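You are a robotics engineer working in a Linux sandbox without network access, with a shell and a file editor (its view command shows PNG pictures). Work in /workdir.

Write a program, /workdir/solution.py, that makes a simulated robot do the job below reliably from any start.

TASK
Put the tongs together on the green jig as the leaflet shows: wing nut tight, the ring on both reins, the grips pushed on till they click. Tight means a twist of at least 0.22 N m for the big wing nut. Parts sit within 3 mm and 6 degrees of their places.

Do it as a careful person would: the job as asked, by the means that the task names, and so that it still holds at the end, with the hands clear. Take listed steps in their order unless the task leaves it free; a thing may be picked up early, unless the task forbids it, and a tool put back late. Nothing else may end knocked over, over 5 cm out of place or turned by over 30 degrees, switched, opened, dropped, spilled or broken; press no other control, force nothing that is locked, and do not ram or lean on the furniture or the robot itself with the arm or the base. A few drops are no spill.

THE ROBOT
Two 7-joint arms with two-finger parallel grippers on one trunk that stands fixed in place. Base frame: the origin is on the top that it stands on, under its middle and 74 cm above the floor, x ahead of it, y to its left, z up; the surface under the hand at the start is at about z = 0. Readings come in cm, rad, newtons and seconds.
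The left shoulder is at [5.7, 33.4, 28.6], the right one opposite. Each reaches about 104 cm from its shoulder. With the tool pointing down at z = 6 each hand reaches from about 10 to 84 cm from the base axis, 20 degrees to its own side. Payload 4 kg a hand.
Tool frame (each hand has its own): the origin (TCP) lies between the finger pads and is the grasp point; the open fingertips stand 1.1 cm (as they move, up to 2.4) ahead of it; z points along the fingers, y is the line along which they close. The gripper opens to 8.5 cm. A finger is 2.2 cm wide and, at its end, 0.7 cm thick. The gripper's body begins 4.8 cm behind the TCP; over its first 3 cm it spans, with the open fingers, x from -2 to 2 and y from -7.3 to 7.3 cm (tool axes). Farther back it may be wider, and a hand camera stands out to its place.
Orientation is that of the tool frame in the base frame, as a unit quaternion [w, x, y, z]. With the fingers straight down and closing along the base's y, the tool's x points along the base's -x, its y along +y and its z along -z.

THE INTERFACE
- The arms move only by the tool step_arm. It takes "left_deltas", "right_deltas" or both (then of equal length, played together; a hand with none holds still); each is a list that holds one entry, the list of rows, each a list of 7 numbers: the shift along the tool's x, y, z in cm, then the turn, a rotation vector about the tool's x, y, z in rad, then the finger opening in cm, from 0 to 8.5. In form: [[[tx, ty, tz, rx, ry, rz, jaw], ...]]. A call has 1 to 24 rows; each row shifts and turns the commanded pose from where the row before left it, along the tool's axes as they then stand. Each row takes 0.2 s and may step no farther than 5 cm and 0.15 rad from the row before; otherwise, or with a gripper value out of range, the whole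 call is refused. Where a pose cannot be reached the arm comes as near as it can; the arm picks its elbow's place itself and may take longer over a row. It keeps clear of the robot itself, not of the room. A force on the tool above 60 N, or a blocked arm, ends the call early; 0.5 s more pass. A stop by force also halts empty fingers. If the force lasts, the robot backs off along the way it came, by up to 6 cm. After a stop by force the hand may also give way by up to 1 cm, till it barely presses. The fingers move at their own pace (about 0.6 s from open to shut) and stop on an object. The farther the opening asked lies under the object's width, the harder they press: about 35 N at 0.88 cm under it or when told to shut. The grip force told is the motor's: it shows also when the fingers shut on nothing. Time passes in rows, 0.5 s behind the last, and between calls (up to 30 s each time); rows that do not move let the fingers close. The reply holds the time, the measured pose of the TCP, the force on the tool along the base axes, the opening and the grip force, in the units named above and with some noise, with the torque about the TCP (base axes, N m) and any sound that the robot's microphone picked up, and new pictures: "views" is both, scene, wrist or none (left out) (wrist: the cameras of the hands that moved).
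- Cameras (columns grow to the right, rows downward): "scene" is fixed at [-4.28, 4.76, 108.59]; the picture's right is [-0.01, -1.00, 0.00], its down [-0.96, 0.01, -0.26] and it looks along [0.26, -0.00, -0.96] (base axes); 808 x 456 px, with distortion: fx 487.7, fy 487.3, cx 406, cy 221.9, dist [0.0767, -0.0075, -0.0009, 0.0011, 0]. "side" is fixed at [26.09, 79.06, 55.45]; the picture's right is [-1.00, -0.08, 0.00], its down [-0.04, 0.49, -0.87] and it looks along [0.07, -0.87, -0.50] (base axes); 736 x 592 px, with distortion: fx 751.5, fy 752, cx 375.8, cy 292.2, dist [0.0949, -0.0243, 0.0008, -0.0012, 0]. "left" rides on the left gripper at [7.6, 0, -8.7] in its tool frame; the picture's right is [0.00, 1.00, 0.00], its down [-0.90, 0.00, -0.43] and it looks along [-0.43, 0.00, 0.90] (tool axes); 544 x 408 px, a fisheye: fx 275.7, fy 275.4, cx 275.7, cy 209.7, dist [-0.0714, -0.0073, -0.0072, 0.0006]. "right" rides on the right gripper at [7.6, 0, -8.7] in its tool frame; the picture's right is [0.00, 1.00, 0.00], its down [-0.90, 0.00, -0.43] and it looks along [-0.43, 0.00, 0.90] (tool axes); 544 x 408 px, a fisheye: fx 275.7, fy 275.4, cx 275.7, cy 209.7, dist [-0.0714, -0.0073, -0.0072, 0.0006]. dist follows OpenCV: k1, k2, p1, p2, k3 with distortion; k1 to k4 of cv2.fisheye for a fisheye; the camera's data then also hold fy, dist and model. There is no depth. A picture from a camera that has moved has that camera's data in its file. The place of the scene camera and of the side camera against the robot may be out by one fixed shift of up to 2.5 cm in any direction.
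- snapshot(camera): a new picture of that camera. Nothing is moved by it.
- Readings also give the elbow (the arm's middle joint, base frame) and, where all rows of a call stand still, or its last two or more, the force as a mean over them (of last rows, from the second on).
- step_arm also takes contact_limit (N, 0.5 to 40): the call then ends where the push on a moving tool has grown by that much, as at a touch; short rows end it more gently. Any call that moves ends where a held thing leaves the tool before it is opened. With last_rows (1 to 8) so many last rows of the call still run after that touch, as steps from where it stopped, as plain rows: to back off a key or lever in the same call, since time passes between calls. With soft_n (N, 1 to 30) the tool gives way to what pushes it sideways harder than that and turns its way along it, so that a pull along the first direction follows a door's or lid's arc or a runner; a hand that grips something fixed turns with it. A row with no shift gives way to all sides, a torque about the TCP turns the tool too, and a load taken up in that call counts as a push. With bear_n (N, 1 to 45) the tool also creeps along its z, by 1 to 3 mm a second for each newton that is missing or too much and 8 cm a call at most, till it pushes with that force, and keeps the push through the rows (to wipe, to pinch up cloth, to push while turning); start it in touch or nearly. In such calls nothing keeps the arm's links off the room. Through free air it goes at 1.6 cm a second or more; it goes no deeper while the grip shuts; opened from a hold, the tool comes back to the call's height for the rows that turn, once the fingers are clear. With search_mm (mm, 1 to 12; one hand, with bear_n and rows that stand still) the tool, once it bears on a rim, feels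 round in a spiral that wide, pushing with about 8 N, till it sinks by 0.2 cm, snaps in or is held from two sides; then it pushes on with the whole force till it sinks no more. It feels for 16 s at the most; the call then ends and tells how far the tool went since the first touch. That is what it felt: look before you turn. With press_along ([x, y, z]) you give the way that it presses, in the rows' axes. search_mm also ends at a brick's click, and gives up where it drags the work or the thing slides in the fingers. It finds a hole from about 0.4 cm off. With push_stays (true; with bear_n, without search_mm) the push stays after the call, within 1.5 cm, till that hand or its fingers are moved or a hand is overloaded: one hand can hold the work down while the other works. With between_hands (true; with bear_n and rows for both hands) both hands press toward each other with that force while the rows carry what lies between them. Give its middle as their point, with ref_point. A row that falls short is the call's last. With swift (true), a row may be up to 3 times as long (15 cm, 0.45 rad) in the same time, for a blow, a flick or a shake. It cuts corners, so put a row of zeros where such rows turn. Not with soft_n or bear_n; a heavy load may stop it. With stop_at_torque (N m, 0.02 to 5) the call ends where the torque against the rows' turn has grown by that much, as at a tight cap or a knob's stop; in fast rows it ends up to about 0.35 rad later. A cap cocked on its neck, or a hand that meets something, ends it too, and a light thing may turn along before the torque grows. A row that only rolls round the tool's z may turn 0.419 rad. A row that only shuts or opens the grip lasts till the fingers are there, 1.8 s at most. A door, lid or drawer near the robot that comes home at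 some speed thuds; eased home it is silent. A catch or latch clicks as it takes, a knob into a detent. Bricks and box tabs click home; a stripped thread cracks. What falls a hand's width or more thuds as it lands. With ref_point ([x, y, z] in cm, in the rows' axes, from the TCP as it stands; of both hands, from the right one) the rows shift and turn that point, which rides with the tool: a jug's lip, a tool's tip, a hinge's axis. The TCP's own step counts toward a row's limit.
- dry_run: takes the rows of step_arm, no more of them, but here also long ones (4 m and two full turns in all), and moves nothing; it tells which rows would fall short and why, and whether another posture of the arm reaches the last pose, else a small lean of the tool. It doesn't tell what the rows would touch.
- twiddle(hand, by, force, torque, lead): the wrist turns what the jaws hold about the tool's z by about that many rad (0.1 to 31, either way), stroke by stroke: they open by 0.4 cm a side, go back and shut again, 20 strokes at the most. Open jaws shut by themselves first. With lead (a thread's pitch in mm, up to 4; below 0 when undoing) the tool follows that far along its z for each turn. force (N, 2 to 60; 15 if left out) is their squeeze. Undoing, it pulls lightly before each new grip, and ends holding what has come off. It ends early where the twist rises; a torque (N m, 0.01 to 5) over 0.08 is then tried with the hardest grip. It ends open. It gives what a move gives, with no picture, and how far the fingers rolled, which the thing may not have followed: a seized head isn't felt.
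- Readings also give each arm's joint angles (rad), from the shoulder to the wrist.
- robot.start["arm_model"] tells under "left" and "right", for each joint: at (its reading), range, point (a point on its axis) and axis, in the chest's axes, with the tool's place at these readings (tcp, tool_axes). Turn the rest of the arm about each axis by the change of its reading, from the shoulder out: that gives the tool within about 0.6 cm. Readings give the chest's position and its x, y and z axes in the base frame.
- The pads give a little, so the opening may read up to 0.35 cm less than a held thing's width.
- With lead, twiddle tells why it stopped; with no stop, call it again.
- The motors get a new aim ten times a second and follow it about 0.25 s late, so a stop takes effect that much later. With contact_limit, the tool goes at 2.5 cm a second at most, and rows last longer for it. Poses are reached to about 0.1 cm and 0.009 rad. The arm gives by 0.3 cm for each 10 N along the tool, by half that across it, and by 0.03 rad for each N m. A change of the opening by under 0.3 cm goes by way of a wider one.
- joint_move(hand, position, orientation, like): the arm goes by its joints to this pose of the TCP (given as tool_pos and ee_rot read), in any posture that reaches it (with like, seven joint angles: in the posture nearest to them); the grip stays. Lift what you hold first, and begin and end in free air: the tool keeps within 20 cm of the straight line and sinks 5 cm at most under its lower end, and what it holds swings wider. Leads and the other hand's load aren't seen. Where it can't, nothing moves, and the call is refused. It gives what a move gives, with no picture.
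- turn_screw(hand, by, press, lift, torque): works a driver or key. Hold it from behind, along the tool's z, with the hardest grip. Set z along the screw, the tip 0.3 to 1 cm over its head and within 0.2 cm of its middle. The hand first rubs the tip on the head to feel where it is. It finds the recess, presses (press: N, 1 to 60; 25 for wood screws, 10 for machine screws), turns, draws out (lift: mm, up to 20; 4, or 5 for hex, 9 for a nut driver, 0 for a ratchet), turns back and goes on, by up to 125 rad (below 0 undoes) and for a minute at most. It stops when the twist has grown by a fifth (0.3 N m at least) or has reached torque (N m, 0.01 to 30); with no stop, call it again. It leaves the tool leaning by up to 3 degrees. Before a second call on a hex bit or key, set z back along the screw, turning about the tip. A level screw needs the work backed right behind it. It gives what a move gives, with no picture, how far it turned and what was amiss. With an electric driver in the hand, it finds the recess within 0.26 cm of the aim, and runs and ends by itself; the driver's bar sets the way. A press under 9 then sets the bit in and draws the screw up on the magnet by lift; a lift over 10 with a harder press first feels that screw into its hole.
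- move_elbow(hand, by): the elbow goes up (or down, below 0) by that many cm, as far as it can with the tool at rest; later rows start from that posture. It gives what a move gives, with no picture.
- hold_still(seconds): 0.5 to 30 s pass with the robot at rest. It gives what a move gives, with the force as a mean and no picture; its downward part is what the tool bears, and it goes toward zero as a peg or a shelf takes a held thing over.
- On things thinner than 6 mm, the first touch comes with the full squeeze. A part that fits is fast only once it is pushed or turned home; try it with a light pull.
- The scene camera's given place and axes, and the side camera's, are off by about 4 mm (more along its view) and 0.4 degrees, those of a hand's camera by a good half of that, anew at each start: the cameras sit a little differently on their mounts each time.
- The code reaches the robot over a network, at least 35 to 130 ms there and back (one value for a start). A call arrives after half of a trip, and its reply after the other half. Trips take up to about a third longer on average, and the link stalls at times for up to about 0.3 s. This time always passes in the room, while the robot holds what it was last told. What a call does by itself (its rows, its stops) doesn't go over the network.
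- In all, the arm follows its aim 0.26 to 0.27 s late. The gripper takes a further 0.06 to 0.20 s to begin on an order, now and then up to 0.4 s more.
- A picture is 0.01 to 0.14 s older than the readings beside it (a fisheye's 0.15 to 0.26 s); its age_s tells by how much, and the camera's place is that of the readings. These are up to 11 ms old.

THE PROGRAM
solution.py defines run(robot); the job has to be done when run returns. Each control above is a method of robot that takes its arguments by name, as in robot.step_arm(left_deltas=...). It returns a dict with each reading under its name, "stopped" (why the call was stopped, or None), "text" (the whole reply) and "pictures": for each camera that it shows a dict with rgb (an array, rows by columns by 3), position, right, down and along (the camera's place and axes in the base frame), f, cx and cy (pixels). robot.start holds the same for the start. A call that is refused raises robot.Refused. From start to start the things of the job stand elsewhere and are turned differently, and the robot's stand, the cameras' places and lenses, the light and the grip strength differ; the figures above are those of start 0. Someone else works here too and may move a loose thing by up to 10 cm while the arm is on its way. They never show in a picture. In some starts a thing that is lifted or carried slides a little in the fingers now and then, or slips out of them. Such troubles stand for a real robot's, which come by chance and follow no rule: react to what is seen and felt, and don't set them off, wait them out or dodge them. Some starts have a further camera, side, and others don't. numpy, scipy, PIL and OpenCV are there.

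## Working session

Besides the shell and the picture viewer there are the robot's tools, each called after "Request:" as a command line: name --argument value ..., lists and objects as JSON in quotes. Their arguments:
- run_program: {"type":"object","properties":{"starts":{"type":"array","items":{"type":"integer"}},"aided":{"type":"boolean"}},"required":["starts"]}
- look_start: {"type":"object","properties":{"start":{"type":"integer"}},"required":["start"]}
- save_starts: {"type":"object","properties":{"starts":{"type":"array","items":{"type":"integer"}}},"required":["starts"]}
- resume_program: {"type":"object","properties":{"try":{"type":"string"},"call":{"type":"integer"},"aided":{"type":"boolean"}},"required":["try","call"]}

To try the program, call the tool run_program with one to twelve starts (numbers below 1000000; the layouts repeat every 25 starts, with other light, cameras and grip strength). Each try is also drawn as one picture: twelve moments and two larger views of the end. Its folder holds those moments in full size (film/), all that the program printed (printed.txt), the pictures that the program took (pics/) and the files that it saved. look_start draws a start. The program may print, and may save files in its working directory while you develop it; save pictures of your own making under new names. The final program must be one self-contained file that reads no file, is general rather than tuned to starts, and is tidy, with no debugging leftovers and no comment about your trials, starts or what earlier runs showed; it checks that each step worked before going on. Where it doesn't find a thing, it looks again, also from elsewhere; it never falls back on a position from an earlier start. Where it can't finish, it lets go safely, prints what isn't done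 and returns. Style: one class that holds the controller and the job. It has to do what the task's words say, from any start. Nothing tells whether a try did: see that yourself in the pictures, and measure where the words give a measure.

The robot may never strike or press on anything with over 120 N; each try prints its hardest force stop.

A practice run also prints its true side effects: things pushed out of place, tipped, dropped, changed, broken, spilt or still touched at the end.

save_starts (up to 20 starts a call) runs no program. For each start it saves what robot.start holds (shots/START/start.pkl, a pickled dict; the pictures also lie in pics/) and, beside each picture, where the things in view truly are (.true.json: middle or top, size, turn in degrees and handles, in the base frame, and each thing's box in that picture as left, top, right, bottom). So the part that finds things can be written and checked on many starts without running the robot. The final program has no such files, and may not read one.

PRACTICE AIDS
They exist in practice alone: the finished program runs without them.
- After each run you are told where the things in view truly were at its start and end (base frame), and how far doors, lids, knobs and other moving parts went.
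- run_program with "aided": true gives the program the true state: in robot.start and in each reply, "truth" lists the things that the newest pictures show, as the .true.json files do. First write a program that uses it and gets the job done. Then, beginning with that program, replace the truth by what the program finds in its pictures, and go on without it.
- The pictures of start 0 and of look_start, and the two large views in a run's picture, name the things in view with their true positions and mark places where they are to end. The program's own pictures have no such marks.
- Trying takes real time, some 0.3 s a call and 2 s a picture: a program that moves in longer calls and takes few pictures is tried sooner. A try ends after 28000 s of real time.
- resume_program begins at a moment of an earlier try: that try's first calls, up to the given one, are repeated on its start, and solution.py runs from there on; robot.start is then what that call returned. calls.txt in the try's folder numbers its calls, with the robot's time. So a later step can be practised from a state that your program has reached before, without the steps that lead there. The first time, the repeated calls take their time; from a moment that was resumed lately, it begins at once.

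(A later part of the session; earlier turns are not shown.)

```bash
cd /workdir; cat src/c_see.py
```

```text
    # ------------------------------------------------------------------------------------------ seeing

    def robot_bodies(self, camera):
        """The parts of the robot, as things that hide the table from a camera."""
        margin = 0.5 if camera in (*self.arms, *self.mountings) else 2.0
        bodies = [(TRUNK, np.eye(4), margin)]
        for arm in self.arms.values():
            bodies += [(arm.base, np.eye(4), margin),
                       (self.hand(arm), self.tool(arm), 0.1 if camera == arm.side else margin)]
            if camera != arm.side:
                points = self.linkage(arm, self.sense(arm, "joint angles"))[1]
                ball = lathe([(-5, 2.5), (-2.5, 5), (2.5, 5), (5, 2.5)], sides=6)
                limbs = [(np.vstack([ball + a, ball + b]), None)
                         for a, b in ((arm.shoulder, points[3]), (points[3], points[5]))]
                bodies.append((shape(limbs, spacing=50), np.eye(4), margin))
        return bodies

    def bodies(self, but=(), margin=0.0):
        return [(SHAPES[name], frame, margin) for name, frame in self.places.items() if name not in but]

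    def look(self, arm):
        """The view of a hand's camera, placed by the readings of that hand."""
        self.step(arm, np.zeros((2, 6)), views="wrist")
        picture = self.reading["pictures"][arm.side]
        view = self.develop(arm.side, {**picture, "position": moved(self.tool(arm), CAMERA_PLACE)})
        view.tool = self.tool(arm)
        return view

    def overview(self):
        """The view of the scene camera, with both arms out of the way."""
        for arm in self.arms.values():
            self.park(arm)
        return self.develop("scene", self.robot.snapshot(camera="scene")["pictures"]["scene"])

    def develop(self, camera, picture):
        """Turn a picture into a view: its geometry, what hides parts of it, and its colour classes."""
        given = pose(picture["position"])
        given[:3, :3] = Rotation.from_matrix(np.c_[picture["right"], picture["down"], picture["along"]]).as_matrix()
        rgb = picture["rgb"].astype(np.float32)
        tones = np.dstack([rgb.mean(2), 2.5 * (rgb[..., 0] - rgb[..., 1]), 2 * (rgb[..., 0] - rgb[..., 2])])
        view = Record(name=camera, rgb=rgb, given=given, camera=given @ self.mountings.get(camera, np.eye(4)),
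                      focal=np.array([picture["f"], picture["fy"]]), centre=np.array([picture["cx"], picture["cy"]]),
                      lens=np.array(picture["dist"]), fisheye=picture["model"] == "fisheye",
                      robot=self.robot_bodies(camera), tones=tones)
        spots = np.mgrid[4:62:1.5, -55:55:1.5, 0:1].reshape(3, -1).T
        pixels = project(view, spots)
        spots, pixels = spots[in_picture(view, pixels)], pixels[in_picture(view, pixels)]
        bare = ~hidden(spots, view.camera[:3, 3], view.robot + self.bodies(margin=0.5))
        if bare.sum() > 40:
            nearness = norm(spots[bare] - view.camera[:3, 3], axis=1) ** -2.0
            chosen = np.random.default_rng(0).choice(pixels[bare], 600, p=nearness / nearness.sum())
            self.table_colours[camera] = np.median(lookup(rgb, chosen[None])[0], axis=0)
        view.shares = colour_shares(rgb, self.table_colours.get(camera, np.median(rgb, axis=(0, 1))))
        return view

    def proposals(self, view, name, lying, centre, reach, count=3):
        """Likely poses of a thing that lies as in the pose `lying`, by its colours, within reach of a centre."""
        thing = SHAPES[name]
        cell, eye = thing.cell, view.camera[:3, 3]
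        low = np.maximum(np.subtract(centre[:2], reach), WORKTOP[0])
        size = np.ceil((np.minimum(np.add(centre[:2], reach), WORKTOP[1]) - low) / cell).astype(int)
        if size.min() < 1:
            return []
        border = int(thing.radius / cell) + 8
        grid = np.moveaxis(np.indices(size + 2 * border), 0, -1) * cell + low - border * cell
        samples, layers = plan_view(thing, lying), {}
        sparse = np.insert(grid[::3, ::3], 2, max(lying[2, 3], name in self.strayed) + 0.4, axis=2)
        cover = view.robot + self.bodies((name,), 0.15 if view.fisheye else 0.4)
        free = in_picture(view, project(view, sparse))
        free[free] = ~hidden(sparse[free], eye, cover)
        free = cv2.resize(free.astype(np.float32), None, fx=3, fy=3)[1:, 1:]
        free = cv2.copyMakeBorder(free, 0, 1, 0, 1, cv2.BORDER_REPLICATE)[:grid.shape[0], :grid.shape[1]]
        keys = [(round((spot[2] + lying[2, 3]) / cell / 2) * cell * 2, colour) for spot, colour, _ in samples]
        for height, colour in set(keys):
            pixels = project(view, np.insert(grid, 2, height, axis=2))
            known = in_picture(view, pixels) * free
            layers[height, colour] = lookup(view.shares[colour], pixels) * known + np.float32(0.2) * (1 - known)
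        spots = np.array([spot for spot, _, _ in samples])
        extent = norm(spots[:, :2], axis=1).max()
        first, last = thing.yaws if lying[2, 2] > 0.99 else (0, 2 * PI)
        yaws = np.linspace(first, last, int((last - first) * extent / cell / 3) + 1, endpoint=False)
        best, best_yaw = np.full(size, -1, np.float32), np.zeros(size)
        for yaw in yaws:
            score = np.zeros(size, np.float32)
            steps = np.round(moved(level((0, 0, 0), yaw), spots) / cell).astype(int) + border
            for (i, j, _), key, (_, _, weight) in zip(steps, keys, samples):
                score += np.float32(weight) * layers[key][i:i + size[0], j:j + size[1]]
            best_yaw[score > best] = yaw
            best = np.maximum(best, score)
        found, cells = [], grid[border:-border, border:-border]
        for frame in self.mirages:
            best[norm(cells - frame[:2, 3], axis=2) < 1.5] = -1
        for _ in range(count):
            top = np.unravel_index(best.argmax(), best.shape)
            found.append((float(best[top]), level([*cells[top], 0], best_yaw[top]) @ lying))
            best[norm(cells - cells[top], axis=2) < 6.5 * cell] = -1
        return found

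    def fit(self, views, name, frame, freedom=ON_TABLE, axes=None, mounting=None, slack=0.5):
        """Refine a thing's pose by its edges; `freedom` is the expected spread along and about `axes`.

        The edges may be `slack` cm off at first. With `mounting`, a spread of the same kind, the camera's
        seat on its mount is refined as well.
        """
        thing = SHAPES[name]
        axes = pose(frame[:3, 3]) if axes is None else axes
        spread = np.r_[freedom, np.zeros(6) if mounting is None else mounting]
        free, seat = spread > 0, inv(views[0].given) @ views[0].camera

        def unpack(values):
            change = np.zeros(12)
            change[free] = values * spread[free]
            return axes @ pose(change[:3], change[3:6]) @ inv(axes) @ frame, seat @ pose(change[6:9], change[9:])

        def misfit(values, traces):
            placed, seated = unpack(values)
            errors = np.concatenate([
                t.weight * ((project(view, moved(placed, t.points), view.camera if mounting is None
                                     else view.given @ seated) - t.pixels) * t.across).sum(1) for view, t in traces])
            return np.r_[np.sign(errors) * scale * np.sqrt(np.log1p((errors / scale) ** 2)), 0.7 * values]

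        values, others = np.zeros(free.sum()), self.bodies((name,), -0.05)
        widest = max(slack * view.focal[0] / apart(view.camera, frame)[0] for view in views)
        reaches = [reach for reach in (19, 13, 9) if reach < 1.2 * widest] + [6, 4, 2.5, 2]
        for step, reach in enumerate([*reaches, 2.5]):
            placed, seated = unpack(values)
            if mounting is not None:
                self.mountings[views[0].name] = seated
                for view in views:
                    view.camera = view.given @ seated
            traces = [(view, trace(view, thing, placed, view.robot + others, reach)) for view in views]
            traces, scale = [pair for pair in traces if pair[1]], reach / 4
            if not traces:
                return Record(pose=frame, quality=0.0, seen=0.0, inside=0.0)
            if step < len(reaches) and free.any():
                values = least_squares(misfit, values, args=(traces,), max_nfev=8).x
        support, inside, outside, seen = np.mean([(t.support, t.inside, t.outside, t.seen) for _, t in traces], axis=0)
        return Record(pose=placed, quality=0.7 * support + 0.3 * (inside - outside), seen=seen, inside=inside)

    def weigh(self, views, name, frame, freedom, slack):
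        """A fit whose quality is marked down where the thing would be mostly hidden, or has the wrong colour."""
        found = self.fit(views, name, frame, freedom, slack=slack)
        found.quality *= np.sqrt(min(found.seen / 0.55, 1)) * min(0.5 + found.inside / 0.3, 1)
        return found

    def sighting(self, view, name, frame, slack=0.5):
        """A fit in one view, of a thing that cannot lie inside another."""
        thing, strayed, way = SHAPES[name], name in self.strayed, (view.camera - frame)[:3, 3]
        others = self.bodies((name, "rest") if name in ON_REST and not strayed else (name,)) + [(TRUNK, np.eye(4), 0)]
        if strayed and not self.has_entered(name, frame):
            nearer = (pose(way * height / way[2]) @ frame for height in np.arange(0, 7, 0.2))
            frame = next((lifted for lifted in nearer if clearance(thing, lifted, others) > -0.15), frame)
        found = self.weigh([view], name, frame, ANYHOW if strayed else ON_TABLE, slack)
        found.quality *= strayed or clearance(thing, found.pose, others) > -0.25
        return found

    def spot(self, view, name, centre=(0, 0), reach=np.inf):
        """The best sighting of a thing in a view, within reach of a centre."""
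        attitudes = [pose((0, 0, PARTS[name].rests if name in PARTS else 0))]
        if name in self.strayed:
            attitudes += [on_table(SHAPES[name], lying) for lying in PARTS[name].topples]
            attitudes += [pose((0, 0, height)) for height in (4.0, 5.5) if "washer" in name]
        proposals = [proposal for lying in attitudes for proposal in self.proposals(view, name, lying, centre, reach)]
        sightings = [self.sighting(view, name, frame)
                     for score, frame in proposals if score > max(score for score, _ in proposals) - 0.2]
        return max(sightings, key=quality, default=UNSEEN)

    def note(self, name, frame):
        """Keep a thing's place; a tong half that lies on the rest also tells where the rest is."""
        self.places[name] = frame
        if name in ON_REST and name not in self.strayed:
            self.places["rest"] = frame @ inv(ON_REST[name])

    def lookouts(self):
        """Views of the table from the hands, at their parking places and then from elsewhere."""
        for x, y in ((35, 43), (38, 18), (22, 14)):
            for arm in self.arms.values():
                self.travel(arm, level((x, y * arm.sign, 30), PI) @ FLIP)
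                yield self.look(arm)

    def find(self, name, views):
        """Look for a thing in these views, and from elsewhere if it is in none of them."""
        best, where = UNSEEN, ()
        if name in PARTS and PARTS[name].holder and name not in self.strayed:
            self.find(PARTS[name].holder, views)
            where = self.places[PARTS[name].holder][:3, 3], SHAPES[PARTS[name].holder].radius
        for count, view in enumerate(chain(views, self.lookouts()), 1):
            best = max(best, self.spot(view, name, *where), key=quality)
            if best.quality > CERTAIN or (best.quality > LIKELY and count >= len(views)):
                break
        if best.quality < PLAUSIBLE:
            self.strayed |= {name} & set(PARTS)
            raise RuntimeError(f"the {name} is nowhere to be seen")
        self.note(name, best.pose)

    def track(self, view, name, needed, thorough=False):
        """Bring a thing's place up to date from a close view; gives the quality, or 0 short of what is `needed`."""
        best = max((self.sighting(view, name, self.places[name], slack) for slack in (0.3, 1.0)), key=quality)
        for reach, enough in ((2, 1.0 if thorough else LIKELY), (13, CERTAIN if thorough else PLAUSIBLE)):
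            if best.quality < enough and (thorough or best.seen > 0.5):
                best = max(best, self.spot(view, name, self.places[name][:3, 3], reach), key=quality)
        if best.quality <= needed:
            return 0
        self.note(name, best.pose)
        return best.quality

    def look_at(self, name, views):
        """Take a close view of a part, from another side than these views."""
        point = moved(self.places[name], PARTS[name].holds[0].point)
        things, options = self.obstacles(self.places), []
        for arm, yaw, tilt in product(self.arms.values(), np.arange(8) * PI / 4, TILTS[[0, 3, 4]]):
            tool = self.overhead(level(point, yaw) @ FLIP @ pose(turn=(0, tilt, 0)) @ pose((0, 0, -10)))
            cost = self.posture(arm, tool).cost + 3 * abs(tilt) + norm(point - arm.shoulder) / 15
            if cost < np.inf and clearance(hand_shape(8.5), tool, things) > 1.5:
                blind = hidden(point[None] + UP / 2, moved(tool, CAMERA_PLACE), self.bodies((name,)))[0]
                alike = sum(apart(view.tool, tool)[1] < 1.2 for view in views)
                options.append((cost + 5 * blind + 8 * alike + overhang(tool), arm, tool))
        if not options:
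            raise RuntimeError(f"no hand gets near the {name}")
        _, arm, tool = min(options, key=lambda option: option[0])
        self.travel(arm, tool)
        arm.jaw = 8.5
        return self.look(arm)

    def triangulate(self, name, views, guesses):
        """Find from two views how a part lies, flat on the table or otherwise; tells whether they agree."""
        thing, frame, topples = SHAPES[name], self.places[name], PARTS[name].topples
        middle = pose((thing.low + thing.high) / 2)
        free = max((self.weigh(views, name, guess, ANYHOW, slack) for guess in guesses for slack in (0.3, 0.8)),
                   key=quality)
        for turn in Rotation.create_group("O").as_rotvec():
            if free.quality < CERTAIN - 0.04 and any(abs(lying[2, 2]) < 0.9 for lying in topples):
                start = frame @ middle @ pose(turn=turn) @ inv(middle)
                free = max(free, self.weigh(views, name, start, TUMBLED, 0.8), key=quality)
        flat = self.weigh(views, name, laid_down(thing, free.pose, topples), ON_TABLE, 0.4)
        leans = clearance(thing, free.pose, self.bodies((name,)) + [(TRUNK, np.eye(4), 0)]) < 0.3
        if max(flat.quality, free.quality) > LIKELY - 0.05:
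            self.places[name] = flat.pose if flat.quality > free.quality - (0.04 if leans else 0.15) else free.pose
            return True
        return False

    def make_out(self, name):
        """A close view in which a part has been found near its last known place, or None."""
        views, guesses, best = [], [], PLAUSIBLE - 0.06
        for _ in range(3):
            guesses.append(self.places[name])
            views.append(self.look_at(name, views))
            if name in self.strayed:
                best = max(best, self.track(views[-1], name, best, thorough=True))
                if (len(views) > 1 and best > PLAUSIBLE - 0.06
                        and self.triangulate(name, views[-2:], [*guesses, self.places[name]])):
                    return views[-1]
            elif (self.track(views[-1], name, LIKELY - 0.06, thorough=True)
                  and apart(guesses[-1], self.places[name])[0] < 4):
                return views[-1]
        return None

    def inspect(self, name):
        """Take a close look at a part and at what is near it, wherever it may have got to."""
        self.mirages = []
        for _ in range(4):
            if view := self.make_out(name):
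                self.mirages = []
                for other, frame in list(self.places.items()):
                    if other not in (name, "jig", "rest", *self.strayed) and gap_between(
                            SHAPES[name], self.places[name], SHAPES[other], frame, 9) < 9:
                        self.track(view, other, LIKELY)
                return
            self.mirages.append(self.places[name])
            self.find(name, [self.overview()])
        self.strayed.add(name)
        raise RuntimeError(f"the {name} cannot be made out")

    def is_seated(self, name, views):
        """Whether a part is seen in its place, in these views or else from other sides."""
        before = self.places[name]
        seat = self.places[name] = min(self.seats(name), key=lambda seat: apart(seat, before)[1])
        for count in range(4):
            if count == len(views):
                views.append(self.look_at(name, views))
            found = self.fit([views[count]], "shank" if name == "bolt" else name, seat, IN_SEAT)
            distance, angle = apart(found.pose, seat)
            if found.quality > PLAUSIBLE and distance < 0.45 and angle < 6 * DEGREE:
                return True
        self.places[name] = before
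        return False

    def calibrate(self, arm):
        """Find how a hand's camera sits on its mount, and where exactly the jig is, from views all round it."""
        views = []
        for along, height, yaw in ((8, 20, -PI / 2), (-1, 12, -PI / 2), (-2, 12, 0), (12, 13, PI / 2), (13, 12, PI)):
            tool = self.places["jig"] @ level((along, 0, height), yaw) @ FLIP
            if self.posture(arm, tool).cost < np.inf:
                self.travel(arm, tool)
                views.append(self.look(arm))
        rough = self.spot(views[0], "jig", self.places["jig"][:3, 3], 6).pose
        found = self.fit(views, "jig", rough, mounting=HAND_MOUNT, slack=1.0)
        if found.quality < LIKELY:
            raise RuntimeError(f"the {arm.side} camera does not show the jig")
        self.places["jig"] = found.pose
```

```bash
cd /workdir; cat src/d_plan.py
```

```text
    # ------------------------------------------------------------------------------------------ planning

    def seats(self, name):
        """The poses in which a part may be put on the jig."""
        part = PARTS[name]
        rolls = [0, PI] if name == "ring" else [0]
        return [self.places["jig"] @ level(part.seat, 2 * PI * count / part.yaws) @ pose(turn=(roll, 0, 0))
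                for count, roll in product(range(part.yaws), rolls)]

    def entry(self, name, seat):
        return pose(self.places["jig"][:3, :3] @ PARTS[name].entry) @ seat

    def has_entered(self, name, frame):
        """Whether a part at this pose is on the way between its entry and its seat."""
        offset, way = (inv(self.places["jig"]) @ frame)[:3, 3] - PARTS[name].seat, PARTS[name].entry
        along = offset @ way / norm(way)
        return -2 < along < norm(way) - 1.2 and norm(offset - along * way / norm(way)) < 0.6

    @staticmethod
    def grasps(name, frame, ways, reaches):
        """Ways to take a part from where it lies, by these holds and sliding in sideways by these reaches.

        Each has the tool's pose in the part's frame and the shift from there to where the hand comes down.
        """
        underside = lowest(SHAPES[name], frame)
        leanings = [(hold, tilt) for hold in ways for tilt in ([hold.pinch] if hold.pinch else TILTS)]
        for (hold, tilt), side, reach in product(leanings, (1, -1), reaches):
            point, across = moved(frame, hold.point), side * frame[:3, :3] @ hold.across
            if abs(across[2]) < 0.25 and reach * tilt >= 0:
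                down = (across[2] * across - UP) / np.sqrt(1 - across[2] ** 2)
                tool = pose(point)
                tool[:3, :3] = np.c_[np.cross(across, down), across, down]
                room = point[2] - max(underside - hold.under, 0) - 0.1 - abs(across[2]) * (hold.width / 2 + 0.7)
                aside = np.clip(tilt, -0.6, 0.6) * (room < 1.1 * abs(np.sin(tilt)) + hold.depth * np.cos(tilt))
                aside = 1.25 * np.sign(tilt) if hold.pinch else aside
                depth = min(hold.depth, (room - (1.1 - abs(aside)) * abs(np.sin(tilt))) / np.cos(tilt))
                out = pose(-reach * tool[:3, 0])
                tool = tool @ pose(turn=(0, tilt, 0)) @ pose((aside, 0, depth - fingertip(hold.width)))
                unwatched = (inv(tool) @ frame)[0, 3] < -2.5
                if depth > (hold.depth - 0.1 if hold.under else -0.1):
                    yield Record(name=name, grasp=inv(frame) @ tool, out=out, width=hold.width, opening=hold.opening,
                                 pinch=hold.pinch, rough=hold.rough,
                                 cost=hold.cost + 3 * abs(tilt) + hold.depth - depth + unwatched + abs(reach) / 3)

    def effort(self, arm, tools, openings, things, out=np.eye(4)):
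        """How awkward it is to come down to these tool poses, and then slide in from `out`; maybe infinite."""
        if tools[0][2, 2] > -0.45 or min(lowest(hand_shape(opening), tools[0]) for opening in openings) < 0:
            return np.inf
        top, cost = self.overhead(out @ tools[0]), 0
        stations = [(opening, tool) for opening, tool in product(openings, tools)]
        stations += [(openings[0], step @ tool) for step, tool in product(way_up(out, 5, 2.5), tools)]
        stations.append((openings[0], top))
        for opening, tool in stations:
            gap = clearance(hand_shape(opening), tool, things)
            if gap < 0.08:
                return np.inf
            cost += 4 * max(0.4 - gap, 0)
        cost += overhang(top) + 0.2 * max(-arm.sign * top[1, 3] - 25, 0)
        for tool in (*tools, top):
            cost += self.posture(arm, tool).cost / (len(tools) + 1) if cost < np.inf else 0
        return cost

    def plan(self, name, places, goals=None, cramped=False, enough=0.3, is_useful=lambda index: True):
        """The easiest way to bring a part to its seat, or else to a useful one of these goals; None if there is none.

        From a `cramped` place the part may be gripped anyhow and drawn out sideways.
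        """
        thing, part, frame, mounting = SHAPES[name], PARTS[name], places[name], goals is None
        goals = self.seats(name) if mounting else goals
        carries = sorted((np.dot(apart(goal, frame), (0.02, 0.1)), index) for index, goal in enumerate(goals))
        others = {side: self.obstacles(places, (name,), arm) for side, arm in self.arms.items()}
        ways = [hold for hold in part.holds if hold.mounts or not mounting] + rough_holds(thing, frame) * cramped
        loads = self.grasps(name, frame, ways, (0, 5, -5, 9, -9) if cramped else (0,))
        near = [other for other in self.obstacles(places, (name,))
                if gap_between(thing, frame, *other[:2], 12) < 12 and not self.has_entered(name, frame)]
        best, efforts = Record(cost=np.inf), {}

        @lru_cache(None)
        def comes_free(shift):
            start = raised(frame, 0.25)
            return all(min(gap_between(thing, step @ start, other, place, 0) for step in way_up(pose(shift), 8, 0.5))
                       > gap_between(thing, start, other, place, 0) - 0.08 for other, place, _ in near)

        def delivery(arm, load, goal):
            stops = [raised(goal, part.drop), self.entry(name, goal)] if mounting else [goal]
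            tools = [stop @ load.grasp for stop in stops]
            openings = (round(load.width + 0.7, 1) if mounting else load.opening, load.width)
            key = (arm.side, openings, (tools[0].round(2) + 0.0).tobytes())
            if key not in efforts:
                efforts[key] = self.effort(arm, tools, openings, others[arm.side])
                efforts[key] += 3 * np.arccos(np.clip(-tools[0][2, 2], -1, 1))
                if mounting and name == "wing nut" and efforts[key] < np.inf and not self.can_wind(arm, tools[0]):
                    efforts[key] = np.inf
            return efforts[key]

        for load, arm in product(sorted(loads, key=lambda load: load.cost), self.arms.values()):
            tool = frame @ load.grasp
            cost = load.cost + 0.2 * apart(arm.aim, tool)[1] + 0.5 * (arm.aim is arm.parking)
            cost += 1.5 * sum(side == arm.side and norm(grasp - load.grasp) < 0.1 for side, grasp in self.tried)
            if (cost + enough < best.cost and comes_free(tuple(load.out[:3, 3].round(1)))
                    and gap_between(hand_shape(load.opening), tool, thing, frame, 1) > 0.15):
                cost += self.effort(arm, [tool], (load.opening, load.width), others[arm.side], load.out)
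                for carry, index in carries:
                    if cost + carry + enough < best.cost:
                        total = cost + carry + delivery(arm, load, goals[index])
                        if total < best.cost and is_useful(index):
                            best = Record(cost=total, arm=arm, load=load, goal=goals[index])
        return best if best.cost < np.inf else None

    def can_wind(self, arm, tool):
        """Whether the hand stands upright and has half a turn to go from this pose."""
        joints = self.posture(arm, tool).joints
        way = np.sign(self.linkage(arm, joints)[2][6] @ tool[:3, 2])
        return tool[2, 2] < -0.997 and arm.limits[6, 0] + 0.3 < joints[6] + way * PI < arm.limits[6, 1] - 0.3

    def foreseen(self, name):
        """The places of all things as they will be when it is this part's turn."""
        earlier = list(PARTS)[:list(PARTS).index(name)]
        return {**self.places, **{other: self.seats(other)[0] for other in earlier if other not in self.mounted}}

    def plan_detour(self, name, places, last=False):
        """A way to set a part down where it is easier to take: upright, leaning so as to tip upright, or as it lies."""
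        thing, frame, future = SHAPES[name], places[name], self.foreseen(name)
        things = self.obstacles(places, (name,)) + [(SHAPES[other], self.seats(other)[0], 0) for other in PARTS]
        spots = [spot for spot in product(range(22, 55, 6), range(-45, 46, 6))
                 if all(norm(spot - arm.shoulder[:2]) > 28 for arm in self.arms.values())]
        spots.sort(key=lambda spot: norm(spot - frame[:2, 3]) + norm(spot - places["jig"][:2, 3]))
        leaning = [pose(turn=(lean, 0, 0)) for lean in (0.5, -0.5) if name == "wing nut"]
        unchanged = [] if last else [pose(turn=turn_of(frame))]
        for attitudes, cramped in (([np.eye(4)], False), (leaning, False), (unchanged, True)):
            goals = (on_table(thing, level((*spot, 0), yaw) @ attitude)
                     for spot, yaw, attitude in product(spots, np.arange(8) * PI / 4, attitudes))
            goals = list(islice((goal for goal in goals if clearance(thing, goal, things) > 2.9), 160))

            @lru_cache(None)
            def is_useful(index):
                there = laid_down(thing, goals[index], PARTS[name].topples)
                return self.plan(name, {**future, name: there}, enough=20) or (
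                    cramped and there[2, 2] < 0.9 and self.plan_detour(name, {**places, name: there}, last=True))

            if goals and (plan := self.plan(name, places, goals, cramped, 20 if last else 1.0, is_useful)):
                return plan
        return None
```

```bash
cd /workdir; cat src/e_job.py
```

```text
    # ------------------------------------------------------------------------------------------ handling

    def approach(self, arm, frame):
        if self.move(arm, frame, pace=0.5, contact_limit=6):
            raise RuntimeError(f"something is in the way of the {arm.side} hand")

    def reach_for(self, arm, load):
        """Bring the open fingers round a part, after a last look at it."""
        name, tool = load.name, load.out @ self.places[load.name] @ load.grasp
        self.travel(arm, self.overhead(tool))
        arm.jaw = load.opening
        top = -lowest(SHAPES[name], FLIP @ self.places[name])
        hover = max(top + 1.2 - lowest(hand_shape(load.opening), tool), 2)
        self.approach(arm, raised(tool, hover))
        view, sight = self.look(arm), tool[:3, 0] * (1, 1, 0)
        found = max((self.fit([view], name, pose(shift * sight) @ self.places[name]) for shift in (0, -0.2, 0.2)),
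                    key=quality)
        if found.seen > 0.25 and not self.has_entered(name, self.places[name]):
            if found.quality < PLAUSIBLE - 0.04 or apart(found.pose, self.places[name])[0] > 0.7:
                raise RuntimeError(f"the {name} is no longer where it was")
            self.places[name] = found.pose
        tool = self.places[name] @ load.grasp
        self.move(arm, raised(load.out @ tool, hover))
        if load.out[:3, 3].any():
            self.approach(arm, load.out @ tool)
            arm.way_out = arm.aim
        if self.move(arm, tool, pace=0.35, contact_limit=5):
            if apart(arm.aim, tool)[0] > 0.3:
                raise RuntimeError(f"the fingers meet something beside the {name}")
        elif load.pinch:
            self.move(arm, raised(tool, -0.9), pace=0.08, contact_limit=2.5)

    def pick(self, plan):
        """Grip a part as planned, and lift it unless it is already on the way into its seat."""
        arm, load, name = plan.arm, plan.load, plan.load.name
        self.tried.append((arm.side, load.grasp))
        self.reach_for(arm, load)
        self.set_jaw(arm, max(load.width - 1.2, 0))
        self.strayed.add(name)
        width = float(self.sense(arm, "gripper_width"))
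        if width < 0.15 if load.rough else abs(width - load.width) > 0.3:
            self.set_jaw(arm, load.opening)
            raise RuntimeError(f"the fingers do not hold the {name} as planned")
        frame = self.places.pop(name)
        load.grasp = load.grasp @ pose((inv(frame @ load.grasp) @ self.tool(arm))[:3, 3] * (1, 0, 1))
        load.source, arm.load = load.out @ frame, load
        if not self.has_entered(name, frame):
            if arm.way_out is None:
                self.move(arm, raised(arm.aim, 1.5), pace=0.5)
            self.rise(arm)
            self.check_hold(arm)

    def check_hold(self, arm):
        """Look how the load sits between the fingers, where it may have slid down or, less likely, turned."""
        view, name = self.look(arm), arm.load.name
        tool, frame = self.tool(arm), self.held(arm)
        pads = level(moved(tool, 1.7 * UP), np.arctan2(-tool[0, 1], tool[1, 1]))
        best = self.fit([view], name, frame, FIXED)
        for turn, slide in product((None, 0, -0.15, 0.15), (0, 0.4, 0.8, 1.2, 1.6)):
            start = pads @ pose(turn=(0, turn or 0, 0)) @ pose(-slide * UP) @ inv(pads) @ frame
            if (best.quality < CERTAIN and not arm.load.rough
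                    and gap_between(self.hand(arm), tool, SHAPES[name], start, 1) < 0.12):
                found = self.fit([view], name, start, SLID if turn is None else SWUNG, pads, slack=0.3)
                distance, angle = apart(pads, found.pose @ inv(frame) @ pads)
                found.quality -= 0.05 + 0.06 * distance + 0.7 * angle
                best = max(best, found, key=quality)
        arm.load.grasp = inv(best.pose) @ tool

    def present(self, arm, frame):
        """Carry the load to a pose, and correct for how it sits in the hand by then."""
        if apart(self.held(arm), frame)[0] > 1.5:
            self.travel(arm, self.overhead(frame @ arm.load.grasp, arm.load))
            self.approach(arm, frame @ arm.load.grasp)
        self.check_hold(arm)

    def let_go(self, arm, opening=None):
        load, self.places[arm.load.name], arm.load = arm.load, self.held(arm), None
        self.set_jaw(arm, opening or round(load.width + 0.7, 1))

    def set_down(self, arm, frame):
        self.present(arm, raised(frame, 1.5))
        self.move(arm, raised(frame, 1.5) @ arm.load.grasp)
        self.move(arm, raised(frame, -0.5) @ arm.load.grasp, pace=0.2, contact_limit=3)
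        self.let_go(arm, arm.load.opening)
        self.rise(arm)

    def insert(self, arm, seat):
        """Bring the load from its entry into its seat, trying round about where it meets an edge."""
        name, part = arm.load.name, PARTS[arm.load.name]
        entry, sideways = self.entry(name, seat), self.places["jig"][:3, 1]
        back = (entry - seat)[:3, 3] / norm(part.entry)

        def is_in():
            fingers = lowest(SHAPES[name], self.held(arm)) - lowest(self.hand(arm), self.tool(arm))
            return (self.held(arm) - seat)[:3, 3] @ back - np.clip(fingers, 0, part.drop) < part.short

        for across, up in NUDGES:
            nudge = across * sideways + up * np.cross(back, sideways)
            if not self.has_entered(name, self.held(arm)):
                self.present(arm, entry)
                if name == "wing nut" and (seat @ arm.load.grasp)[2, 2] > -np.cos(4 * DEGREE):
                    raise RuntimeError("the wing nut sits askew in the fingers")
                self.move(arm, pose(nudge) @ entry @ arm.load.grasp)
            goal = pose(nudge - (name != "ring") * part.short * back) @ seat @ arm.load.grasp
            self.move(arm, goal, pace=0.2, contact_limit=part.force)
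            for _ in range(2):
                if part.feel and not is_in():
                    self.step(arm, np.zeros((2, 6)), bear_n=part.force + 1, search_mm=4,
                              press_along=(-back @ arm.aim[:3, :3]).tolist())
            if is_in() and ("grip" not in name or self.has_clicked(arm, back)):
                return
            if self.move(arm, pose(back * ((entry - self.held(arm))[:3, 3] @ back)) @ arm.aim, pace=0.3,
                         contact_limit=2 * part.force):
                break
        raise RuntimeError(f"the {name} does not go into its place")

    def has_clicked(self, arm, back):
        """Whether the held grip was heard to click, or else withstands a light pull."""
        if self.reading.get("heard"):
            return True
        start, push = arm.aim, max(self.sense(arm, "force") @ back, 0)
        fast = self.move(arm, pose(0.8 * back) @ start, pace=0.1, contact_limit=push + 4)
        return fast and apart(arm.aim, start)[0] < 0.5

    def settle(self, arm, seat):
        """Bring the load exactly to its seat, where nothing stops it."""
        for _ in range(5):
            if norm((self.held(arm) - seat)[:2, 3]) > 0.07:
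                self.move(arm, pose((seat - self.held(arm))[:3, 3] / 2) @ seat @ arm.load.grasp, contact_limit=8)

    def wind(self, arm):
        """Run the held nut down the bolt by half turns, till it takes the wanted torque."""
        load = arm.load
        start = level(moved(self.places["jig"], (NUT_DOWN + 0.4 + fingertip(load.width)) * UP),
                      np.arctan2(-arm.aim[0, 1], arm.aim[1, 1])) @ FLIP
        self.roll(arm, PI, bear_n=3, stop_at_torque=0.3)
        for _ in range(2 * NUT_STROKES):
            self.let_go(arm, 6.0)
            self.roll(arm, -self.turned(arm, start))
            self.move(arm, start)
            arm.load = load
            self.set_jaw(arm, 0.0)
            self.strokes += 1
            if self.roll(arm, PI, stop_at_torque=0.2):
                for angle in [*np.arange(self.turned(arm, start) + 0.1, PI, 0.1), PI]:
                    self.move(arm, start @ pose(turn=angle * UP))
                    if (twist := self.sense(arm, "ft_torque")[2]) > NUT_TORQUE:
                        if self.strokes < NUT_STROKES:
                            raise RuntimeError("the wing nut jams before it is down")
                        print(f"The wing nut is tight at {twist:.2f} N m.")
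                        return
        raise RuntimeError("the wing nut does not get tight")

    @staticmethod
    def turned(arm, start):
        return (turn_of(inv(start) @ arm.aim)[2] + 1) % (2 * PI) - 1

    # ------------------------------------------------------------------------------------------ the steps

    def survey(self):
        """Find the jig, set all cameras true on it, and find everything else."""
        scene = self.overview()
        for name in ("leaflet", "jig"):
            self.find(name, [scene])
        rough = self.places["jig"]
        for arm in self.arms.values():
            self.calibrate(arm)
        self.mountings["scene"] = inv(scene.given) @ pose((self.places["jig"] - rough)[:3, 3]) @ scene.given
        views = [self.overview(), *map(self.look, self.arms.values())]
        self.fit(views[:1], "jig", self.places["jig"], FIXED, mounting=SCENE_MOUNT)
        for name in ("leaflet", "lower half", "upper half", "first grip", "second grip", "brass washer",
                     "steel washer", "ring", "bolt", "wing nut"):
            self.find(name, views)

    def set_aside(self, name):
        plan = self.plan_detour(name, self.places)
        if plan is None:
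            raise RuntimeError(f"there is no way to take the {name}")
        self.pick(plan)
        self.set_down(plan.arm, plan.goal)

    def keep_at_hand(self, name):
        """Move a part away early if the tongs are going to cover it."""
        if name in self.strayed or self.plan(name, self.foreseen(name), enough=20) is None:
            self.inspect(name)
            if self.plan(name, self.foreseen(name), enough=20) is None:
                self.set_aside(name)

    def mount(self, name):
        """Put a part in its place on the jig and see that it sits there."""
        needs_force = name == "wing nut" or "grip" in name
        near = apart(self.places[name], self.seats(name)[0])[0] < 7
        if not (name in self.strayed and near and not needs_force and self.is_seated(name, [])):
            for _ in range(3):
                self.inspect(name)
                if plan := self.plan(name, self.places):
                    break
                self.set_aside(name)
            else:
                raise RuntimeError(f"there is no way to bring the {name} to its place")
            self.pick(plan)
            self.insert(plan.arm, plan.goal)
            if name == "wing nut":
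                self.wind(plan.arm)
            elif name == "ring":
                self.settle(plan.arm, plan.goal)
            self.let_go(plan.arm, 3.0 if name == "wing nut" else None)
            self.rise(plan.arm)
            plan.arm.jaw = 8.5
            if name != "wing nut" and not self.is_seated(name, [self.look(plan.arm)]):
                raise RuntimeError(f"the {name} does not sit in its place")
        if name == "ring":
            self.adjust_ring()
        self.mounted.add(name)
        self.tried = []

    def adjust_ring(self):
        """Nothing stops the ring on the reins: measure from two sides where it hangs, and shift it to its place."""
        seat, limit = self.places["ring"], 0.17 if "first grip" in self.mounted else 0.11
        for _ in range(4):
            view = self.look_at("ring", [])
            found = self.fit([view, self.look_at("ring", [view])], "ring", seat, IN_SEAT)
            offset = (inv(seat) @ found.pose)[:3, 3]
            self.places["ring"] = seat @ pose(offset)
            if found.quality > PLAUSIBLE and abs(offset[0]) < limit:
                return
            if found.quality <= PLAUSIBLE or not (plan := self.plan("ring", self.places, [seat])):
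                break
            self.pick(plan)
            self.settle(plan.arm, plan.goal)
            self.let_go(plan.arm)
        raise RuntimeError("the ring does not get to its place")

    def recover(self):
        """Put back what a hand still holds, and get both hands clear of the work."""
        for arm in self.arms.values():
            if arm.load and self.has_entered(arm.load.name, self.held(arm)):
                self.let_go(arm)
            elif arm.load:
                self.set_down(arm, arm.load.source)
            self.rise(arm)

    def attempt(self, step, *arguments, tries=10):
        for remaining in reversed(range(tries)):
            try:
                self.recover()
                return step(*arguments)
            except (RuntimeError, self.robot.Refused) as setback:
                if not remaining:
                    raise
                print(f"Trying again: {setback}.")

    def withdraw(self, arm):
        """Put down whatever the hand may still hold, right where it is, and take the hand away."""
        try:
            if arm.load:
                drop = lowest(SHAPES[arm.load.name], self.held(arm))
                self.move(arm, raised(arm.aim, -drop), pace=0.3, contact_limit=3)
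                self.let_go(arm)
            self.park(arm)
        except (RuntimeError, self.robot.Refused) as setback:
            print(f"The {arm.side} hand stays where it is: {setback}.")

    def run(self):
        try:
            self.attempt(self.survey, tries=3)
            for name in ("wing nut", "ring", "first grip", "second grip"):
                self.attempt(self.keep_at_hand, name)
            for name in (*PARTS, "ring"):
                self.mounted.discard(name)
                self.attempt(self.mount, name)
            print("The tongs are put together.")
        except (RuntimeError, self.robot.Refused) as setback:
            missing = ", ".join(name for name in PARTS if name not in self.mounted)
            print(f"Giving up: {setback}. Not in place: {missing}.")
        for arm in sorted(self.arms.values(), key=lambda arm: arm.load is None):
            self.withdraw(arm)


def run(robot):
    TongsJob(robot).run()
```

```bash
cd /workdir; cat dev/off.py; cat dev/build.sh; cat dev/nominal.py; cat dev/layouts.py; ls shots/18 shots/18/pics; cat runs/053_start18/printed.txt; cat runs/053_start18/calls.txt | head -40
```

```text
import sys,pickle,json,time,types,importlib.util,numpy as np,cv2,os
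sys.path.insert(0,'/workdir/dev'); from mont import mont
np.set_printoptions(precision=2,suppress=True,linewidth=170)
def load():
    src=''.join(open('/workdir/src/'+f).read() for f in open('/workdir/src/order').read().split())
    fn='/tmp/sol_%d.py'%os.getpid(); open(fn,'w').write(src); sp=importlib.util.spec_from_file_location('sol',fn); m=importlib.util.module_from_spec(sp); sys.modules['sol']=m; sp.loader.exec_module(m); return m
S=load()
def job(start): return S.TongsJob(types.SimpleNamespace(start=start))
def shot(n): return pickle.load(open(f'/workdir/shots/{n}/start.pkl','rb'))
def truth(things):
    o={}; D=np.pi/180; halves=[]; grips=[]
    for t in things:
        c=np.array(t['centre'],float); y=t['yaw']*D; n=t['name']
        if 'bolt' in n: o['bolt']=S.level(c-[0,0,2.15],y)
        elif 'washer' in n: o[n]=S.level(c-[0,0,.11],0)
        elif 'nut' in n: o['wing nut']=S.level(c-[0,0,1.1],y)
        elif 'ring' in n: o['ring']=S.level(c,y)
        elif 'grip' in n: grips.append(S.level(c,y))
        elif 'rest' in n: o['rest']=S.level(c*[1,1,0],y)
        elif 'peg' in n or 'leaf' in n: o[n]=S.level(c*[1,1,0],y)
    for k,g in zip(('first grip','second grip'),grips): o[k]=g
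    if 'rest' in o:
        o['lower half']=o['rest']@S.pose((-6.4,-2.2,2.58)); o['upper half']=o['rest']@S.pose((-6.4,2.2,2.58))
    return o
def shot_truth(n):
    th={}
    for c in ('scene','side','left','right'):
        for t in json.load(open(f'/workdir/shots/{n}/pics/000_{c}.true.json'))['things']: th[t['name'],tuple(t['centre'])]=t
    return truth(th.values())
def draw(view,items,zoom=None,size=(480,360),cover=()):
    im=view.rgb[:,:,::-1].astype(np.uint8).copy(); P=[]
    for th,T in items:
        th=S.SHAPES[th] if isinstance(th,str) else th
        eye=view.camera[:3,3]; f=np.einsum("ijk,ik->ij",th.normals,S.moved(np.linalg.inv(T),eye)-th.points)>0; sh=(th.normals[:,0]*th.normals[:,1]).sum(1)<.5
        k=((f[:,0]!=f[:,1])|(f.all(1)&sh))
        if (th.colours!='').any(): k&=th.colours!=''
        p=S.moved(T,th.points[k]); p=p[~S.hidden(p,eye,[(th,T,-.04),*cover])]; uv=S.project(view,p); P.append(uv[S.in_picture(view,uv)])
    uv=np.vstack(P) if P else np.zeros((0,2))
    if zoom and len(uv):
        lo=uv.min(0)-zoom;hi=uv.max(0)+zoom;c=(lo+hi)/2;k=min(size[0]/(hi-lo)[0],size[1]/(hi-lo)[1],7)
        M=np.array([[k,0,size[0]/2-k*c[0]],[0,k,size[1]/2-k*c[1]]]); im=cv2.warpAffine(im,M,size,flags=cv2.INTER_CUBIC); uv=uv@M[:,:2].T+M[:,2]
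    for p in uv: cv2.circle(im,tuple(np.round(p*8).astype(int).tolist()),8 if zoom else 3,(255,0,255),-1,cv2.LINE_AA,3)
    return im
PAL=dict(table=(90,140,170),green=(0,200,0),brown=(0,40,110),orange=(0,110,255),brass=(0,255,255),steel=(255,130,60),black=(0,0,0),paper=(255,255,255))
def classes(view):
    return np.clip(sum(view.shares[c][...,None]*np.array(v) for c,v in PAL.items())/sum(view.shares.values())[...,None],0,255).astype(np.uint8)
def label(im,t): cv2.putText(im,t,(3,14),0,.45,(255,255,0),1); return im
def oldview(j,path,cam=None):
    d=pickle.load(open(path,'rb')); p=d['pic']; r=dict(d.get('last') or d['r']); j.reading=r
    if cam is None: cam=min(j.arms,key=lambda s:np.linalg.norm(np.array(r[s+'_tool_pos'])-p['position']))
    arm=j.arms[cam]; p={**p,'position':S.moved(j.tool(arm),S.CAMERA_PLACE)}
    return j.develop(cam,p)
def show(T): return np.r_[T[:3,3],S.turn_of(T)/S.DEGREE]
def start1():
    j=job(shot(1)); j.places=shot_truth(1); j.places['jig']=S.level((39.2,-1.2,0),-1.56); j.mountings=pickle.load(open('/tmp/m1.pkl','rb')) if os.path.exists('/tmp/m1.pkl') else {}
    if j.mountings: j.places['jig']=j.mountings.pop('jig')
    return j

def runview(run,n):
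    """job + view n of a run folder"""
    import glob
    d=glob.glob(f'/workdir/runs/{run}*')[0]; j=job(pickle.load(open(d+'/start.pkl','rb'))); v=pickle.load(open(d+f'/v{n:03d}.pkl','rb'))
    j.reading=v['reading']; st=v['state']
    for k in st:
        if k!='arms': setattr(j,k,st[k])
    for s,a in st['arms'].items():
        for k,x in a.items(): setattr(j.arms[s],k,types.SimpleNamespace(**x) if isinstance(x,dict) else x)
    for a in j.arms.values():
        if a.load and not hasattr(a.load,'rough'): a.load.rough=False
    p=dict(v['pic']); p['rgb']=cv2.imdecode(p['rgb'],1); j.mounted=set(j.mounted); j.strayed|=j.mounted
    w=j.develop(v['cam'],p); w.n=n
    if v['cam'] in j.arms: w.tool=j.tool(j.arms[v['cam']])
    return j,w
#!/bin/bash
# build.sh [final] | [RUN CALL [experiment.py]] | [- - experiment.py]
cd /workdir/src; cat $(cat order) > ../solution.py
if [ "$1" != final ]; then
  echo; echo "_RESUME = '$1', '$2'" >> ../solution.py; cat ../dev/debug.py >> ../solution.py; [ -n "$3" ] && cat "$3" >> ../solution.py
fi
python3 -m py_compile ../solution.py && wc -l ../solution.py
import sys; sys.path.insert(0,'/workdir/dev')
from off import *
from multiprocessing import Pool
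cv2.setNumThreads(1)
L=pickle.load(open('/workdir/dev/layouts.pkl','rb'))
def one(n):
    j=job(shot(n)); j.places=dict(L[n]); out=[]; t=time.time()
    for a in j.arms.values(): a.aim=a.parking
    for name in ("wing nut", "ring", "first grip", "second grip"):
        if j.plan(name,j.foreseen(name),enough=20) is None:
            p=j.plan_detour(name,j.places); out.append('ASIDE:'+name+('' if p else ' FAIL'))
            if p: j.places[name]=p.goal
    for name in S.PARTS:
        p=j.plan(name,j.places)
        if not p:
            q=j.plan_detour(name,j.places); out.append('DETOUR'+('' if q else ' FAIL'))
            if q: j.places[name]=q.goal; p=j.plan(name,j.places)
        out.append('%s:%s%.1f'%(name.split()[0][:3],p.arm.side[0],p.cost) if p else name+' FAIL'); j.places[name]=p.goal if p else j.seats(name)[0]; j.mounted.add(name)
    print(n,' '.join(out),'%.0fs'%(time.time()-t),flush=True)
if __name__=='__main__':
    with Pool(2) as p: p.map(one,range(15),1)
import sys; sys.path.insert(0,'/workdir/dev')
from off import *
L={}
for n in range(15):
    s=shot(n); j=job(s); j.mountings['scene']=np.eye(4); v=j.develop('scene',s['pictures']['scene']); T=shot_truth(n); E=[]
    for name in ("leaflet","jig","lower half","upper half","peg board","first grip"):
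        f=j.spot(v,name); j.note(name,f.pose)
        if name in("peg board","lower half","upper half") and name in T: E.append(T[name][:3,3]-f.pose[:3,3])
    T['jig']=S.pose(np.median(E,0)*[1,1,0])@j.places['jig']
    for name in S.PARTS:
        if name not in T: T[name]=S.pose(np.median(E,0)*[1,1,0])@j.places[name]; T['rest']=S.pose(np.median(E,0)*[1,1,0])@j.places['rest']
    L[n]=T; print(n,show(T['jig']))
pickle.dump(L,open('/workdir/dev/layouts.pkl','wb'))
shots/18:
pics
start.pkl

shots/18/pics:
000_left.json
000_left.png
000_left.true.json
000_right.json
000_right.png
000_right.true.json
000_scene.json
000_scene.png
000_scene.true.json
000_side.json
000_side.png
000_side.true.json
Trying again: the left hand did not get where it was sent (stopped (left hand): the arm was blocked (upper arm on something outside); the commanded pose is now the measured one).
Trying again: the left hand did not get where it was sent (stopped (left hand): the arm was blocked (upper arm on something outside); the commanded pose is now the measured one).
Giving up: the left hand did not get where it was sent (stopped (left hand): the arm was blocked (upper arm on something outside); the commanded pose is now the measured one). Not in place: bolt, lower half, brass washer, upper half, steel washer, wing nut, ring, first grip, second grip.
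The left hand stays where it is: the left hand did not get where it was sent (stopped (left hand): the arm was blocked (upper arm on something outside); the commanded pose is now the measured one).
1 7.5 s joint_move
2 11.3 s joint_move
3 12.9 s joint_move
4 14.5 s joint_move
5 16.1 s joint_move
```

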